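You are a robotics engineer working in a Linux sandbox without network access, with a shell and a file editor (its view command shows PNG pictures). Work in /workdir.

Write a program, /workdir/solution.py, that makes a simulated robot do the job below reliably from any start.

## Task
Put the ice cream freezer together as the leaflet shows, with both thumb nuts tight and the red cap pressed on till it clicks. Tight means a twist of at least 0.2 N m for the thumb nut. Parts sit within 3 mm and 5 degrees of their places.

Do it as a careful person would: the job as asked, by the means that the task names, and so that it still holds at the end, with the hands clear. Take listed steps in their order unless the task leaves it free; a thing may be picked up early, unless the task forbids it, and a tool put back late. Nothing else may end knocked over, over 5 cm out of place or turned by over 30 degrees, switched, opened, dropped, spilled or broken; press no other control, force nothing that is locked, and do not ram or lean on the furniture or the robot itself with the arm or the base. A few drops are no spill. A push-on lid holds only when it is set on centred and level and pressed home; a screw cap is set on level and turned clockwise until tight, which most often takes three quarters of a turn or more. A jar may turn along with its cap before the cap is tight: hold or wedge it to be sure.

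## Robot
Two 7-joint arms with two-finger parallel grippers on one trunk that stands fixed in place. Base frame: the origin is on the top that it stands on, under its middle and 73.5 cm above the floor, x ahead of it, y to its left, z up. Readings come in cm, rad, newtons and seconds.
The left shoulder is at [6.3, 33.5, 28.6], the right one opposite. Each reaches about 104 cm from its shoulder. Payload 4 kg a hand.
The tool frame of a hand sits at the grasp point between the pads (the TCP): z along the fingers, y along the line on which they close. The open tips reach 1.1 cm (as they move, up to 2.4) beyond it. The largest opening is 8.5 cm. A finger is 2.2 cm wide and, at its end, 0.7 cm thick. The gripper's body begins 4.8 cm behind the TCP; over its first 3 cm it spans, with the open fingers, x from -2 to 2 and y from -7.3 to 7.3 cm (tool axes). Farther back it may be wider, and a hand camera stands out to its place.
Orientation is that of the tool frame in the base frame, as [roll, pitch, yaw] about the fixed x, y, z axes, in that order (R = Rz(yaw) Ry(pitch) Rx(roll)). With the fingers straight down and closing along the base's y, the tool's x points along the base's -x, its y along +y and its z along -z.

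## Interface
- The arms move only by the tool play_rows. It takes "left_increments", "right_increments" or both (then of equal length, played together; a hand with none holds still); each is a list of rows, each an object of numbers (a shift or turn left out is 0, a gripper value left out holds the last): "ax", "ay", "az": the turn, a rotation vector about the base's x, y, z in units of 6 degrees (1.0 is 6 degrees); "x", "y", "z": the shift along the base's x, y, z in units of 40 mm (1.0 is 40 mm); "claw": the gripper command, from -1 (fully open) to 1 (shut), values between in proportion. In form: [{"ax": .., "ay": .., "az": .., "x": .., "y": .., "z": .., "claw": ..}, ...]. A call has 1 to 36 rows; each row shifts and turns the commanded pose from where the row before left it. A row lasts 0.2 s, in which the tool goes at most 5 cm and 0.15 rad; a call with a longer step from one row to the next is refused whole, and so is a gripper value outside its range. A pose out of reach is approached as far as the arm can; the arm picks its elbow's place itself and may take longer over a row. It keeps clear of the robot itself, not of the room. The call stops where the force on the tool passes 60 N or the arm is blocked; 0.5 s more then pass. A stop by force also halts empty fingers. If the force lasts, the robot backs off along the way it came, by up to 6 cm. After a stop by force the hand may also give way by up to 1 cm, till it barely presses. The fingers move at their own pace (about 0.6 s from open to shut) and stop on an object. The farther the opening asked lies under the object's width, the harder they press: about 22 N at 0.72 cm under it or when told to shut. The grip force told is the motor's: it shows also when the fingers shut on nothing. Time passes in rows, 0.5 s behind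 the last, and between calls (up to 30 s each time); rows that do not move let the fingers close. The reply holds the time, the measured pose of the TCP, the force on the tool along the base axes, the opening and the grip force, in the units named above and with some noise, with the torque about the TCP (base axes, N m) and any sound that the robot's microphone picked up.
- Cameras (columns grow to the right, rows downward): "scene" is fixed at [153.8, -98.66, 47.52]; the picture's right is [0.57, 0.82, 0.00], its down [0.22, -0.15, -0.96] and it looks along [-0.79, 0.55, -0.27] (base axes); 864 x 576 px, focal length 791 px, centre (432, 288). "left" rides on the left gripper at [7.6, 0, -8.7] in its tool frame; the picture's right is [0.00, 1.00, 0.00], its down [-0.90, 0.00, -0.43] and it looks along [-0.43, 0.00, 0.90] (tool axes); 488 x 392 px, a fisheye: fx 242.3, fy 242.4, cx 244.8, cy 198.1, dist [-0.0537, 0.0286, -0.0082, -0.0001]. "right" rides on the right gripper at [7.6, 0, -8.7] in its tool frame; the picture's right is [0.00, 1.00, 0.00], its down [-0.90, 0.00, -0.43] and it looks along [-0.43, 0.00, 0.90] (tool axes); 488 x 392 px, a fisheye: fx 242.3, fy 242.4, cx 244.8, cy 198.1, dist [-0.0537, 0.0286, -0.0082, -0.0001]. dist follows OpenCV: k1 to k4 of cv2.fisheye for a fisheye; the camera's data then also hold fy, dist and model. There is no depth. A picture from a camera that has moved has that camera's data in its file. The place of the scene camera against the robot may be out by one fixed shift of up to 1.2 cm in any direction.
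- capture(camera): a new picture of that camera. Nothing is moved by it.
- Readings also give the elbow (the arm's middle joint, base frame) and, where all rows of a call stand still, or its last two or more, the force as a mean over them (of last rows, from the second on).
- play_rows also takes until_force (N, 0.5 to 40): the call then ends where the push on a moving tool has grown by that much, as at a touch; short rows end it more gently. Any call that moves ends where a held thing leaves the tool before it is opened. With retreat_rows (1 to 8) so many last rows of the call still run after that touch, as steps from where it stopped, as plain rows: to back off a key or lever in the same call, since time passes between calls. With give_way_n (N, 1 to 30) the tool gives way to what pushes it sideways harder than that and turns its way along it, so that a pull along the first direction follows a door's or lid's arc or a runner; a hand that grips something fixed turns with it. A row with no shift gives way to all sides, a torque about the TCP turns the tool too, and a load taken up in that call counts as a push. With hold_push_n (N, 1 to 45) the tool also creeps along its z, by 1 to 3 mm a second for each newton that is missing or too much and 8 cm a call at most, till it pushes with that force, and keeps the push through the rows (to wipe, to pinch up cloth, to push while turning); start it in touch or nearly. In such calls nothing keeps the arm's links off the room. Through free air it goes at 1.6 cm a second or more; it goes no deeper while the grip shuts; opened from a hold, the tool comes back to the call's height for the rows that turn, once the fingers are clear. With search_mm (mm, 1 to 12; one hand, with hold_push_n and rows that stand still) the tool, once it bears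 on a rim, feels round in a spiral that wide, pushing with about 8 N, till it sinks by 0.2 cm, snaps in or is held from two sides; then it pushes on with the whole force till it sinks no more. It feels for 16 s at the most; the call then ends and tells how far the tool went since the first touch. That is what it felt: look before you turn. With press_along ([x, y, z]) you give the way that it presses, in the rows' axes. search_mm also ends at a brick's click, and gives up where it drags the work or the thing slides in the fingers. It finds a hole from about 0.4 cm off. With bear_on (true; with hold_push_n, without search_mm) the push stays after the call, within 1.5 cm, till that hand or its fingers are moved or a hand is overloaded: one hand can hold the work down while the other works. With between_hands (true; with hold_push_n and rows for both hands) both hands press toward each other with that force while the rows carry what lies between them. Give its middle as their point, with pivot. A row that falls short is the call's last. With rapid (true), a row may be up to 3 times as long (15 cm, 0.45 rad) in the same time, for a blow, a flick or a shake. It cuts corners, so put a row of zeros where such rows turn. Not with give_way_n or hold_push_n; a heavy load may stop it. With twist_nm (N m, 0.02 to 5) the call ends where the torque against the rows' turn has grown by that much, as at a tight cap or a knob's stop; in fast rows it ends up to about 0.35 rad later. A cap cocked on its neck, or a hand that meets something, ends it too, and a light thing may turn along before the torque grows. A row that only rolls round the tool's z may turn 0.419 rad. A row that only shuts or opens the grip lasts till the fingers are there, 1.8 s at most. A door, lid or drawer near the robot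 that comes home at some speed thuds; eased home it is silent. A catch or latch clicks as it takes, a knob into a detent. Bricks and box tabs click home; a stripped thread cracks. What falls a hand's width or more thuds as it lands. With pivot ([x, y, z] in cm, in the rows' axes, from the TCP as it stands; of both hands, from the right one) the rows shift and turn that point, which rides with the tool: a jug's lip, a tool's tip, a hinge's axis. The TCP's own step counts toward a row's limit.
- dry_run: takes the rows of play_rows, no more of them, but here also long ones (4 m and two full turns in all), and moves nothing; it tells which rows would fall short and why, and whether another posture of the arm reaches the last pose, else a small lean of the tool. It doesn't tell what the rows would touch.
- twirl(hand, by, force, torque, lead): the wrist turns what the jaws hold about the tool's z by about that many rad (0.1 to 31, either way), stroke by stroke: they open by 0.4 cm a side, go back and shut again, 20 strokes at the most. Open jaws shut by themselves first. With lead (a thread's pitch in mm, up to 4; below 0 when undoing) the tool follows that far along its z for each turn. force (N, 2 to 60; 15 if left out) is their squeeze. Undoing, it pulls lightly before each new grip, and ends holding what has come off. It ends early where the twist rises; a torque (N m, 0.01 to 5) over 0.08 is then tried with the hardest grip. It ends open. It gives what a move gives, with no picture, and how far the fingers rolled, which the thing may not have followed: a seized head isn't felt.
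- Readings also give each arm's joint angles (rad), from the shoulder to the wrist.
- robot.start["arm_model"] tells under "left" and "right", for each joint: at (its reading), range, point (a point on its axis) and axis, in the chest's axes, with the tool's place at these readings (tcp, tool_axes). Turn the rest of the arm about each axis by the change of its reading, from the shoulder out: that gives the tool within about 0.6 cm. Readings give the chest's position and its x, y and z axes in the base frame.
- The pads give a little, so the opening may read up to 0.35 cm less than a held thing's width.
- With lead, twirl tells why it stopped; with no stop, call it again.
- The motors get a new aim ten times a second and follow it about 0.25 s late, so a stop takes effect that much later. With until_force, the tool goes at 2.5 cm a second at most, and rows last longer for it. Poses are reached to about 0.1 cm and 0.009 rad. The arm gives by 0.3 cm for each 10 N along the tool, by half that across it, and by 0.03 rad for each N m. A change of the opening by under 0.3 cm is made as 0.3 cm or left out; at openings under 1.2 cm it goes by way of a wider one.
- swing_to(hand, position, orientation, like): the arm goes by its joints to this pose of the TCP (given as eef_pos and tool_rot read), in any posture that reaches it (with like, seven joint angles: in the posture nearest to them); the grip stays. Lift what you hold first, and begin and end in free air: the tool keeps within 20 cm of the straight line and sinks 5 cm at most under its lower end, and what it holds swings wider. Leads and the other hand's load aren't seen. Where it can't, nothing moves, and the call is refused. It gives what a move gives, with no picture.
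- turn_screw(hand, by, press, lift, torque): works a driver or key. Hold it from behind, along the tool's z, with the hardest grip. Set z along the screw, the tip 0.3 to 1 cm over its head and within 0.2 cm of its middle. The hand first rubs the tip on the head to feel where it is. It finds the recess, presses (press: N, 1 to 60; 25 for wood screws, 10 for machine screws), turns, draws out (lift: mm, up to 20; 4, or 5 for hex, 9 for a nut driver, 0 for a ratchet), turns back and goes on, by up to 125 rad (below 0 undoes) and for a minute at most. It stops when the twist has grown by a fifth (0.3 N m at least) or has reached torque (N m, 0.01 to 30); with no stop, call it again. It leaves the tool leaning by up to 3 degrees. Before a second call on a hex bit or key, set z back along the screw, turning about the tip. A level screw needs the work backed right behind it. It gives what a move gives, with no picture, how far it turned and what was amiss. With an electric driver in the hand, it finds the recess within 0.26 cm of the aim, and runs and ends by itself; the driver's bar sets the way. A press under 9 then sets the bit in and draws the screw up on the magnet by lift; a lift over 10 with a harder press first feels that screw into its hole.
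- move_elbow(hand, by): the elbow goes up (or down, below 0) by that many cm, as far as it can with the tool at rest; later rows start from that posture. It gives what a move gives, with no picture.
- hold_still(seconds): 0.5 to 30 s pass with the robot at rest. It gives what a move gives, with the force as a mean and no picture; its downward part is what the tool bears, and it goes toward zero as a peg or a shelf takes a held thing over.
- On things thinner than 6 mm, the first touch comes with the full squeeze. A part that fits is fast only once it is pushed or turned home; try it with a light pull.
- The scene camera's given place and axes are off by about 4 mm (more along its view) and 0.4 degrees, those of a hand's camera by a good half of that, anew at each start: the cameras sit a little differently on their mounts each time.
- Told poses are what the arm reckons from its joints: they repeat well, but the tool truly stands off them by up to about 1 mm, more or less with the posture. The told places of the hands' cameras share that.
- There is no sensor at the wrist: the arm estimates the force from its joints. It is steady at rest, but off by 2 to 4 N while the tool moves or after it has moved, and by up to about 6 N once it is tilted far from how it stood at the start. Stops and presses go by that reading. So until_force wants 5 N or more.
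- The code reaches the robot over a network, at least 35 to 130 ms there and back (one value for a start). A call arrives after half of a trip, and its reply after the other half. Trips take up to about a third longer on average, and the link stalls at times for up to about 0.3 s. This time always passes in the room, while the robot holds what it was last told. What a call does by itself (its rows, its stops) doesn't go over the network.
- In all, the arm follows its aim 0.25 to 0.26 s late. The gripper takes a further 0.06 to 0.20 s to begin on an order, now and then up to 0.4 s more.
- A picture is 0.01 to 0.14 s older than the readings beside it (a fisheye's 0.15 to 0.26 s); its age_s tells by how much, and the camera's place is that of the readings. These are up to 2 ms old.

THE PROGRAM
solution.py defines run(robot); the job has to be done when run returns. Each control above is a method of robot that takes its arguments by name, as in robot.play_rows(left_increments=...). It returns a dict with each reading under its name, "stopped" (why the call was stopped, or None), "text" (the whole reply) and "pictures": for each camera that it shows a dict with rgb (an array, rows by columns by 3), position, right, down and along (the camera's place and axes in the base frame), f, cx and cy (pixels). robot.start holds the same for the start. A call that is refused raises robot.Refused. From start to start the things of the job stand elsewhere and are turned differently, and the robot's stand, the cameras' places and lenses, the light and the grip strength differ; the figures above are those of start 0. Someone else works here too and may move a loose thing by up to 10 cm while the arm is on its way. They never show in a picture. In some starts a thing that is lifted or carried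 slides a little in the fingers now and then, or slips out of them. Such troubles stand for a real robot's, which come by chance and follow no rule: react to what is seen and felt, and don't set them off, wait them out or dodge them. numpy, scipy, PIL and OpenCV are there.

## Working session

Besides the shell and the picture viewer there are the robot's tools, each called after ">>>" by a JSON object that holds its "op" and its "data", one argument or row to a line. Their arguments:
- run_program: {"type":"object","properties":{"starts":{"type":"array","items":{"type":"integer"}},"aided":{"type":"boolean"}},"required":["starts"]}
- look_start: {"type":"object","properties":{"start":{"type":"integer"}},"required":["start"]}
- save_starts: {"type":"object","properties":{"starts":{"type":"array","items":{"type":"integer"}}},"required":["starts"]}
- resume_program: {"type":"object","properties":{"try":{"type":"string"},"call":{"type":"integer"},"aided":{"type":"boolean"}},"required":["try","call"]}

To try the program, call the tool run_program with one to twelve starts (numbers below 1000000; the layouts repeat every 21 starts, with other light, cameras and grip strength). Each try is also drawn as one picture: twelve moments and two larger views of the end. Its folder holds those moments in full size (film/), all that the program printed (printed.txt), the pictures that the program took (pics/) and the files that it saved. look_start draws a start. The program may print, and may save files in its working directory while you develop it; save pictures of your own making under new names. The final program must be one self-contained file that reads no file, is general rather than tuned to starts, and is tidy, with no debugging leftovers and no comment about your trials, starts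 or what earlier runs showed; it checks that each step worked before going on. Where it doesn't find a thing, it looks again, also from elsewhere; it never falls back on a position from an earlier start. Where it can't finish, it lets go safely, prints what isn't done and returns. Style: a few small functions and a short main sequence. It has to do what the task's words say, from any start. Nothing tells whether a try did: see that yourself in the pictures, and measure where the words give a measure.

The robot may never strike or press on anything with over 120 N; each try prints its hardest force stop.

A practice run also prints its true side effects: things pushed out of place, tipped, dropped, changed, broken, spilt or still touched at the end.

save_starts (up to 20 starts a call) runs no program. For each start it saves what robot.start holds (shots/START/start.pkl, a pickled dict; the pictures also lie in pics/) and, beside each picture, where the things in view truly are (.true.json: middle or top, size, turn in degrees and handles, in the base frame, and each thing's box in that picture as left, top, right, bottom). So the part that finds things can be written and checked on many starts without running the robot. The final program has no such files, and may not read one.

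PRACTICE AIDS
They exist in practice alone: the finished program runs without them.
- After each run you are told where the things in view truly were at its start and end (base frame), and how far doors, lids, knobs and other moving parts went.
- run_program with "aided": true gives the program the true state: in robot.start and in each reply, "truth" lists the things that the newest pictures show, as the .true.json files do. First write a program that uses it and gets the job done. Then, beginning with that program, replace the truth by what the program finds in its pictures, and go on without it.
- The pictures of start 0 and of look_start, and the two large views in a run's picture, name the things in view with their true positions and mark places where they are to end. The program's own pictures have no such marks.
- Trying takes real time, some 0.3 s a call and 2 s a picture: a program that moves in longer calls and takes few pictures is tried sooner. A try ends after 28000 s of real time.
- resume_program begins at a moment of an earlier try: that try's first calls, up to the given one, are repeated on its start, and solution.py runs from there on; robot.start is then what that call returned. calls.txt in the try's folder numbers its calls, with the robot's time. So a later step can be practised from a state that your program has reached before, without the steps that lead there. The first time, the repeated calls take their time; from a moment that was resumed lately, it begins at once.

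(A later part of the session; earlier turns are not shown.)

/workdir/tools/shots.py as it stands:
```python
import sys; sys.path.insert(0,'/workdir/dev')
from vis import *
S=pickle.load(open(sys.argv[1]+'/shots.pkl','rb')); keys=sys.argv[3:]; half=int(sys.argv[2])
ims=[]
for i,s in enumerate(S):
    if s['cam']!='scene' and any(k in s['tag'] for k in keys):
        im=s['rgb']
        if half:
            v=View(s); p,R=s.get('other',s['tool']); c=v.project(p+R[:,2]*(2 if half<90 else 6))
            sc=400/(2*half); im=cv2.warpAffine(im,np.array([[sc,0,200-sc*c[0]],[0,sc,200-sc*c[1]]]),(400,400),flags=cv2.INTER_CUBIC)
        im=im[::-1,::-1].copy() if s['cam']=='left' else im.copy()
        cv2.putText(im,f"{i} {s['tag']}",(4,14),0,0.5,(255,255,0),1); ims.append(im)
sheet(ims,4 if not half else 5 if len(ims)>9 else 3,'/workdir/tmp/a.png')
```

>>> {"op": "run_program", "data": {
  "starts": [30],
  "aided": true
}}

```text
start 30: the program ran to its end; ended at 144 s after 118 calls; force stops 0; side effects: none; picture: runs/010_start30/film.png
truly, at the start (base frame, cm): pine freezer tub middle [51.2, -17.1, 10.0], turned 0.0 degrees; cream can middle [32.2, -20.7, 7.3], turned 0.0 degrees; dasher middle [29.6, -9.6, 10.3], turned -29.0 degrees; can lid middle [30.9, -32.6, 2.4], turned 75.0 degrees; top bridge middle [76.8, -19.6, 2.3], turned 170.0 degrees; freezer crank middle [77.9, -31.7, 4.1], turned -134.0 degrees; thumb nut middle [48.4, -36.9, 2.0], turned 162.0 degrees; thumb nut middle [63.3, -34.7, 2.0], turned 159.0 degrees; crank cap middle [40.1, -28.6, 2.1], turned -119.0 degrees; leaflet middle [75.1, 11.9, 13.3], turned 1.0 degrees
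truly, at the end (base frame, cm): pine freezer tub middle [51.2, -17.1, 10.0], turned 0.0 degrees; cream can middle [51.2, -17.2, 8.7], turned 1.0 degrees; dasher middle [51.1, -17.1, 12.1], turned -1.0 degrees; can lid middle [51.2, -17.1, 15.2], turned 76.0 degrees; top bridge middle [76.8, -19.6, 2.3], turned 170.0 degrees; freezer crank middle [77.9, -31.7, 4.1], turned -134.0 degrees; thumb nut middle [48.4, -36.9, 2.0], turned 162.0 degrees; thumb nut middle [63.3, -34.7, 2.0], turned 159.0 degrees; crank cap middle [40.1, -28.6, 2.1], turned -119.0 degrees; blue pastry board middle [51.2, -21.1, 0.6], turned 0.0 degrees; green cutting board middle [51.0, -11.5, -14.5], turned 0.0 degrees; leaflet middle [75.1, 11.9, 13.3], turned 1.0 degrees
truly, parts that move: grounds drawer slides from 0 (shut) to 80 (open) mm: -0 at the start, -0 to -0 on the way, -0 at the end
  0.13]
go right [ 30.9 -32.6  30. ] err [-0.05 -0.02 -0.09] [0.09 0.17 0.4 ] F [-2.0, -1.3, -3.6] q [ 0.19 -0.13  0.16  2.    0.02  1.27 -0.03]
     >  pos [ 30.87 -32.61  29.9 ] F [-2.0, -1.4, -3.6] T [0.19, -0.23, -0.06] w 2.75 23.5 t 116.4
travel right [ 30.87 -32.61  38.  ] err [0.03 0.01 0.02] [ 0.11  0.   -0.  ] F [-0.7, 0.7, -3.1] q [ 0.25 -0.16  0.19  1.77  0.03  1.54 -0.05] plan [ 0.   -0.15 -0.    1.76 -0.    1.53 -0.  ]
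travel right [44.74 -0.96 37.8 ] err [ 0.03 -0.02  0.03] [ 0.01 -0.02 -0.01] F [-2.5, 1.1, -1.8] q [ 0.75  0.46  0.12  1.02 -0.06  1.66 -1.73] plan [ 0.64  0.47 -0.1   1.02  0.05  1.65 -1.8 ]
travel right [44.74 -0.96 37.8 ] err [-0.01 -0.02  0.11] [-0.05  0.21  0.14] F [0.0, -3.1, -3.9] q [ 0.31  0.46 -0.03  1.21 -0.59  1.58 -1.16] plan [ 0.16  0.48 -0.3   1.21 -0.47  1.52 -1.24]
travel right [44.74 -0.96 37.8 ] err [-0.05 -0.   -0.11] [0.08 0.04 0.01] F [-1.3, -0.8, -3.0] q [ 0.59  0.47 -0.18  1.02  0.08  1.65 -0.26] plan [ 0.72  0.47  0.06  1.02 -0.03  1.65 -0.18]
travel right [44.74 -0.96 37.8 ] err [-0.01  0.01 -0.02] [ 0.12 -0.11  0.17] F [-1.5, 0.0, -0.7] q [ 0.64  0.47 -0.08  1.02  0.03  1.65 -0.7 ] plan [ 0.78  0.47  0.17  1.03 -0.08  1.66 -0.63]
travel right [ 51.2 -17.1  27.6] err [ 0.06 -0.05 -0.01] [ 0.09  0.11 -0.17] F [-1.1, -0.9, -1.1] q [ 0.31  0.43 -0.03  1.4   0.01  1.31 -0.35] plan [ 0.39  0.43  0.08  1.41 -0.03  1.31 -0.31]
go right [ 51.2 -17.1  27.6] err [-0.08  0.03 -0.05] [-0.09  0.   -0.23] F [-1.1, -1.2, -1.0] q [ 0.32  0.43 -0.03  1.41  0.01  1.3  -0.35]
   stopped: stopped in row 21 (right hand): the force on the tool changed by as much as was asked; the commanded pose now lies on the row's line, as far along as the tool got
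go right [ 51.2 -17.1  17.1] err [-0.03  0.01  0.56] [-0.09 -0.    0.29] F [-0.7, -0.4, -1.2] q [ 0.32  0.53 -0.03  1.59  0.02  1.02 -0.35]
     > stopped in row 21 (right hand): the force on the tool changed by as much as was asked; the commanded pose now lies on the row's line, as far along as the tool got pos [ 51.17 -17.09  17.66] F [-0.7, -0.4, -1.2] T [0.15, -0.15, -0.09] w 2.75 24.1 t 139.5
grip 4 -> 3.97 0.1
go right [ 51.18 -17.08  25.66] err [0.03 0.   0.05] [ 0.13 -0.11  0.  ] F [0.1, 0.5, -2.0] q [ 0.31  0.44 -0.03  1.45  0.02  1.25 -0.34]
   truth pine freezer tub [51.2, -17.1, 10.0] 0.0 0 [1.2, 18.8]
   truth cream can [51.2, -17.2, 8.7] 1.0 0 [2.6, 14.8]
   truth dasher [51.1, -17.1, 12.1] -1.0 0 [3.0, 21.2]
   truth can lid [51.2, -17.1, 15.2] 76.0 0 [14.0, 16.3]
```

```bash
cd /workdir; grep -v -E "^(go|travel)" runs/010_start30/printed.txt | cut -c1-330; python3 tools/shots.py runs/010_start30 130 side
```

```text
swing left [40.  8. 36.] err [-0.02 -0.03 -0.02] [-0.11  0.18 -0.04] q [ 2.03 -1.02  1.08  2.46  1.88  0.39  2.04] None
grip 3 -> 3.01 0.0
grip 0 -> 0.35 20.1
     >  pos [ 32.19 -24.81  13.22] F [-1.5, -0.7, -2.0] T [0.11, -0.25, -0.09] w 0.35 20.1 t 23.4
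     >  pos [ 32.12 -24.82  33.95] F [-0.8, -0.9, -3.6] T [0.1, -0.26, -0.07] w 0.35 20.4 t 28.4
   stopped: stopped in row 2 (right hand): the force on the tool changed by as much as was asked; the commanded pose now lies on the row's line, as far along as the tool got
     > stopped in row 2 (right hand): the force on the tool changed by as much as was asked; the commanded pose now lies on the row's line, as far along as the tool got pos [ 51.18 -21.23  14.64] F [-1.4, -0.5, -0.1] T [0.07, -0.39, 0.08] w 0.35 20.1 t 52.8
grip 2.5 -> 2.48 0.1
   truth pine freezer tub [51.2, -17.1, 10.0] 0.0 0 [1.2, 18.8]
   truth cream can [51.2, -17.2, 8.7] 1.0 0 [2.6, 14.8]
   truth can lid [30.9, -32.6, 2.4] 75.0 0 [1.2, 3.5]
grip 3 -> 3.01 0.1
grip 0 -> 1.09 23.7
     >  pos [29.6  -9.62 18.24] F [-0.8, -0.7, -0.3] T [0.3, -0.3, 0.07] w 1.09 23.7 t 68.3
     >  pos [29.57 -9.58 38.01] F [-1.8, -0.1, -2.9] T [0.21, -0.4, 0.14] w 1.09 23.3 t 73.2
   stopped: stopped in row 33 (right hand): the force on the tool changed by as much as was asked; the commanded pose now lies on the row's line, as far along as the tool got
     > stopped in row 33 (right hand): the force on the tool changed by as much as was asked; the commanded pose now lies on the row's line, as far along as the tool got pos [ 51.17 -17.09  20.05] F [-1.2, 0.1, -0.4] T [0.09, -0.24, 0.02] w 1.09 23.7 t 96.0
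grip 3 -> 3.01 0.0
   truth pine freezer tub [51.2, -17.1, 10.0] 0.0 0 [1.2, 18.8]
   truth cream can [51.2, -17.2, 8.7] 1.0 0 [2.6, 14.8]
   truth dasher [51.1, -17.1, 12.1] -1.0 0 [3.0, 21.2]
   truth can lid [30.9, -32.6, 2.4] 75.0 0 [1.2, 3.5]
grip 5 -> 4.99 0.0
grip 0 -> 2.75 23.9
     >  pos [ 30.87 -32.56   4.87] F [0.4, 0.5, -1.1] T [0.11, -0.02, -0.02] w 2.75 23.9 t 110.9
     >  pos [ 30.87 -32.61  29.9 ] F [-2.0, -1.4, -3.6] T [0.19, -0.23, -0.06] w 2.75 23.5 t 116.4
   stopped: stopped in row 21 (right hand): the force on the tool changed by as much as was asked; the commanded pose now lies on the row's line, as far along as the tool got
     > stopped in row 21 (right hand): the force on the tool changed by as much as was asked; the commanded pose now lies on the row's line, as far along as the tool got pos [ 51.17 -17.09  17.66] F [-0.7, -0.4, -1.2] T [0.15, -0.15, -0.09] w 2.75 24.1 t 139.5
grip 4 -> 3.97 0.1
   truth pine freezer tub [51.2, -17.1, 10.0] 0.0 0 [1.2, 18.8]
   truth cream can [51.2, -17.2, 8.7] 1.0 0 [2.6, 14.8]
   truth dasher [51.1, -17.1, 12.1] -1.0 0 [3.0, 21.2]
   truth can lid [51.2, -17.1, 15.2] 76.0 0 [14.0, 16.3]
```

View /workdir/tmp/a.png

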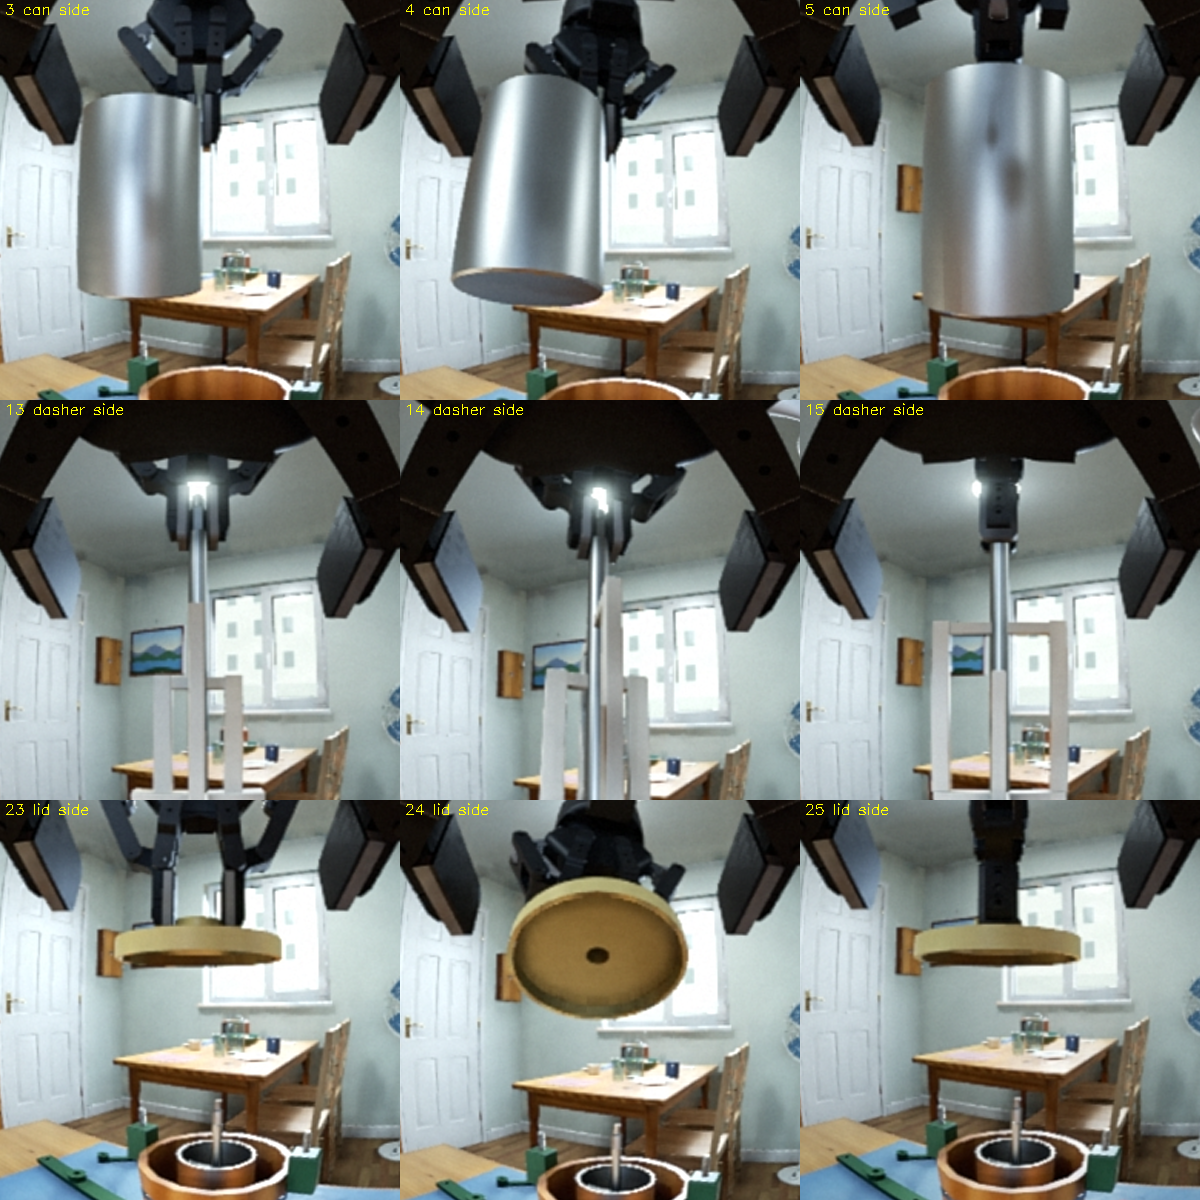

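```bash
cd /workdir; ls; ls dev tools runs; cat solution.py; cat dev/lib0.py
```

```text
dev
pics
runs
shots
solution.py
start0
tmp
tools
dev:
__pycache__
dimfit.py
dims.py
lib0.py
vis.py

runs:
003_start3
004_start0
005_start0
006_start0
007_start9
008_start9
009_start9
010_start30

tools:
ba.py
fit1.py
hand.py
mont.py
shots.py
show1.py
table.py
import sys; sys.path.insert(0,'/workdir/dev')
from lib0 import *
def run(robot):
    b=Bot(robot); h='right'
    T=lambda n,i=0: np.array(b.truth(n)[i]['centre'])
    Y=lambda n,i=0: np.radians(b.truth(n)[i]['yaw'])
    b.go('left',[35,30,42]); b.go(h,[35,-45,36])
    Rl=frame([0.45,-0.85,-0.35],[0,0,-1]); pl=np.array([40,8,36.]); b.swing('left',pl,Rl)
    cam=pl+Rl@CAMP; lk=Rl@CAMZ; hz=unit(lk*[1,1,0]); side=np.cross([0,0,1],hz)
    tub=T('tub')*[1,1,0]; Z=np.array([0,0,1.])
    def pick(name,p,R,w,safe=30):
        p0=b.pose(h)[0]; b.go(h,[p0[0],p0[1],max(p0[2],safe)])
        b.grip(h,w); travel(b,h,[p[0],p[1],safe if p[0]<70 else 18],R); b.go(h,p+3*Z,R); look(b,h,name+' pre'); b.go(h,p,R,step=1,until_force=8); b.go(h,p,R)
        say(b,b.grip(h,0)); look(b,h,name+' grip'); b.go(h,p+3*Z,R,step=1); b.go(h,[p[0],p[1],safe if p[0]<70 else 18],R); look(b,h,name+' held'); say(b,b.st)
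    def show(name,dist,up,tilt=35):
        c=cam+lk*dist+up*Z
        p0,R0=b.pose(h)
        travel(b,h,[min(p0[0],62),p0[1],38],R0)
        for R in (frame(-Z,hz),frame(-Z*np.cos(np.radians(tilt))-hz*np.sin(np.radians(tilt)),hz+0.2*side),frame(-Z,side)):
            travel(b,h,c,R); look(b,'left',name+' side')
        travel(b,h,c,R0)
    def put(name,p,R,above,force=8):
        travel(b,h,p+above*Z,R); b.go(h,p+above*Z,R); look(b,h,name+' above')
        say(b,b.go(h,p-0.5*Z,R,step=0.5,until_force=force)); look(b,h,name+' down')
    def leave(name,w,*names):
        b.grip(h,w); p,R=b.pose(h); b.go(h,p+8*Z); look(b,h,name+' left'); tell(b,*names)
    try:
        R=down(np.pi); off=np.array([0,-4.15,0])
        pick('can',T('can')*[1,1,0]+off+13.2*Z,R,3,34); show('can',25,6,20)
        put('can',tub+off+14.2*Z,R,18); leave('can',2.5,'can','tub')
        R=down(np.pi+Y('dasher'))
        pick('dasher',T('dasher')*[1,1,0]+18.2*Z,R,3,38); show('dasher',20,10,15)
        put('dasher',tub+19.5*Z,down(np.pi),16); leave('dasher',3,'dasher','can','tub')
        R=down(np.pi)
        pick('lid',T('lid')*[1,1,0]+4.9*Z,R,5,30); show('lid',21,4)
        put('lid',tub+17.6*Z,R,10); leave('lid',4,'dasher','can','tub','lid')
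    except Exception as e: print(repr(e))
    b.save()
import numpy as np, pickle, cv2
from scipy.spatial.transform import Rotation as Rot
np.set_printoptions(precision=2, suppress=True, linewidth=160)
def rv(v): return Rot.from_rotvec(v).as_matrix()
def vr(R): return Rot.from_matrix(R).as_rotvec()
def unit(v): v=np.asarray(v,float); return v/np.linalg.norm(v)
DOWN=np.diag([-1.,1,-1])
def down(yaw=0): return rv([0,0,yaw])@DOWN
def frame(z,x):
    z=unit(z); x=unit(np.asarray(x,float)-z*np.dot(x,z)); return np.column_stack([x,np.cross(z,x),z])
CAMP=np.array([7.6,0,-8.7]); CAMZ=unit([-0.4286,0,0.9035])
def view(target,dist,R):
    """tool position so that the camera looks at target"""
    return np.asarray(target,float)-R@(CAMP+dist*CAMZ)
class Bot:
    def __init__(s,robot):
        s.r=robot; s.st=dict(robot.start); s.shots=[]
    def up(s,r):
        s.st.update(r); return r
    def pose(s,h):
        return np.array(s.st[h+'_eef_pos'],float), Rot.from_euler('xyz',s.st[h+'_tool_rot']).as_matrix()
    def q(s,h): return np.array(s.st[h+'_joint angles'])
    def rows(s,dp,dr,step=4.0,turn=0.13,claw=None):
        n=max(1,int(np.ceil(max(np.linalg.norm(dp)/step,np.linalg.norm(dr)/turn))))
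        a=dp/n/4; b=np.degrees(dr)/n/6
        row=dict(x=a[0],y=a[1],z=a[2],ax=b[0],ay=b[1],az=b[2])
        row={k:float(v) for k,v in row.items()}
        if claw is not None: row['claw']=float(claw)
        return [dict(row) for _ in range(n)]
    def play(s,h,rows,**kw):
        for i in range(0,len(rows),36):
            r=s.up(s.r.play_rows(**{h+'_increments':rows[i:i+36]},**kw))
            if r['stopped']:
                print('   stopped:',r['stopped'])
                if 'as was asked' not in r['stopped'] and not kw: raise RuntimeError('stop')
                break
        return r
    def go(s,h,p,R=None,step=4.0,turn=0.13,claw=None,**kw):
        p0,R0=s.pose(h); R=R0 if R is None else R
        r=s.play(h,s.rows(np.asarray(p,float)-p0,vr(R@R0.T),step,turn,claw),**kw)
        p1,R1=s.pose(h)
        print(f'go {h} {np.asarray(p,float)} err {p1-p} {np.degrees(vr(R1@R.T))} F {s.st[h+"_contact_force"]} q {s.q(h)}')
        return r
    def grip(s,h,w):
        r=s.play(h,[{'claw':float(np.clip(1-2*w/8.5,-1,1))}])
        print('grip',w,'->',s.st[h+'_grip_width'],s.st[h+'_gripper_force']); return r
    def swing(s,h,p,R,like=None):
        kw={} if like is None else {'like':[float(v) for v in like]}
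        r=s.up(s.r.swing_to(hand=h,position=[float(v) for v in p],orientation=[float(v) for v in Rot.from_matrix(R).as_euler('xyz')],**kw))
        p1,R1=s.pose(h)
        print(f'swing {h} {np.asarray(p,float)} err {p1-p} {np.degrees(vr(R1@R.T))} q {s.q(h)}',r['stopped'])
        return r
    def snap(s,c,tag=''):
        r=s.r.capture(camera=c); pic=r['pictures'][c]
        pic=dict(pic); pic['tag']=tag; pic['cam']=c; pic['truth']=r.get('truth')
        if c!='scene': pic['tool']=s.pose(c); pic['q']=s.q(c); pic['width']=s.st[c+'_grip_width']
        s.shots.append(pic); s.st['truth']=r.get('truth'); return pic
    def save(s,name='shots.pkl'): pickle.dump(s.shots,open(name,'wb'))
    def truth(s,name): return [t for t in s.r.start['truth'] if name in t['name']]

class Kin:
    def __init__(s,start,h):
        m=start['arm_model'][h]; C=np.array(start['chest axes']).T; o=np.array(start['chest position'])
        s.at=np.array(m['at']); s.lim=np.array(m['range'])
        s.pt=np.array(m['point'])@C.T+o; s.ax=np.array([unit(a) for a in m['axis']])@C.T
        s.tcp=C@np.array(m['tcp'])+o
        U,_,V=np.linalg.svd(C@np.array(m['tool_axes']).T); s.R0=U@V
    def fk(s,q):
        R=np.eye(3); t=np.zeros(3); P=[];A=[]
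        Rs=Rot.from_rotvec(s.ax*(q-s.at)[:,None]).as_matrix()
        for i in range(7):
            P.append(R@s.pt[i]+t); A.append(R@s.ax[i])
            t=t+R@(s.pt[i]-Rs[i]@s.pt[i]); R=R@Rs[i]
        return R@s.tcp+t,R@s.R0,np.array(P),np.array(A)
    def ik(s,p,R,q,margin=0.05,iters=80):
        q=np.array(q,float)
        for _ in range(iters):
            t,Rt,P,A=s.fk(q)
            e=np.r_[(p-t)/30,vr(R@Rt.T)]
            if np.linalg.norm(e)<1e-3: return q
            J=np.vstack([np.cross(A,t-P).T/30,A.T])
            lo,hi=s.lim[:,0]+margin,s.lim[:,1]-margin
            d=J.T@np.linalg.solve(J@J.T+1e-3*np.eye(6),e)
            stuck=((q<=lo+1e-6)&(d<0))|((q>=hi-1e-6)&(d>0))
            if stuck.any():
                J[:,stuck]=0; d=J.T@np.linalg.solve(J@J.T+1e-3*np.eye(6),e)
            q=np.clip(q+d*min(1,0.4/np.abs(d).max()),lo,hi)
        return None

def solve(b,h,p,R):
    k=Kin(b.r.start,h); sh=k.pt[1]
    best=None
    q0=b.q(h)
    az=np.arctan2(p[1]-sh[1],p[0]-sh[0])*(1 if h=='right' else -1)
    for q7 in (-2.2,0,2.2):
        q=k.ik(np.asarray(p,float),R,[az,0.6,0,1.3,0,1.3,q7])
        if q is not None:
            c=abs(q[2])+abs(q[4])+3*max(0,abs(q[6])-2.8)
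            if best is None or c<best[0]: best=(c,q)
    return None if best is None else best[1]
def travel(b,h,p,R,step=4.5,turn=0.14,claw=None,**kw):
    p=np.asarray(p,float); p0,R0=b.pose(h); q0=b.q(h); q1=solve(b,h,p,R)
    if q1 is None: print('no IK',p); return None
    ax=np.cross(R0[:,2],R[:,2]); sw=ax/max(np.linalg.norm(ax),1e-9)*np.arctan2(np.linalg.norm(ax),R0[:,2]@R[:,2])
    M=R0.T@rv(sw).T@R; spin=np.arctan2(M[1,0],M[0,0])
    k=Kin(b.r.start,h)
    # spin along the joint path
    tot=0; Rp=k.fk(q0)[1]
    for t in np.linspace(0,1,21)[1:]:
        Rn=k.fk(q0+(q1-q0)*t)[1]; tot+=vr(Rp.T@Rn)[2]; Rp=Rn
    spin+=2*np.pi*np.round((tot-spin)/2/np.pi)
    n=max(1,int(np.ceil(max(np.linalg.norm(p-p0)/step,np.hypot(np.linalg.norm(sw),spin)/turn))))
    rows=[];Rp=R0
    for i in range(1,n+1):
        Rn=rv(sw*i/n)@R0@rv([0,0,spin*i/n])
        rows+=b.rows((p-p0)/n,vr(Rn@Rp.T),9,9,claw); Rp=Rn
    r=b.play(h,rows,**kw)
    p1,R1=b.pose(h)
    print(f'travel {h} {p} err {p1-p} {np.degrees(vr(R1@R.T))} F {b.st[h+"_contact_force"]} q {b.q(h)} plan {q1}')
    return r
def cam_pose(target,dist,azim,elev):
    """camera at azim/elev (deg) from target, upright picture (camera above the tool)"""
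    a,e=np.radians(azim),np.radians(elev)
    n=np.array([np.cos(a)*np.cos(e),np.sin(a)*np.cos(e),np.sin(e)])
    up=np.array([-np.cos(a)*np.sin(e),-np.sin(a)*np.sin(e),np.cos(e)])
    R=frame(-n,-up)@rv([0,np.radians(25.4),0])
    return view(target,dist,R),R

def say(b,r,h='right'):
    skip=('left_','right_','chest','time_s','left joints','right joints')
    print('     >',' | '.join(l for l in r['text'].split('\n') if not l.startswith(skip)),'pos',b.pose(h)[0],'F',b.st[h+'_contact_force'],'T',b.st[h+'_wrist_torque'],'w',b.st[h+'_grip_width'],b.st[h+'_gripper_force'],'t',b.st['time_s'])
def look(b,c,tag):
    b.up(b.r.hold_still(seconds=0.5)); p=b.snap(c,tag); p['other']=b.pose('right'); p['ow']=b.st['right_grip_width']; return p
def tell(b,*names):
    p=b.snap('scene','scene')
    for t in p['truth']:
        if any(n in t['name'] for n in names): print('   truth',t['name'],t['centre'],t['yaw'],t['tilt'],t['foot_top_z'])
```

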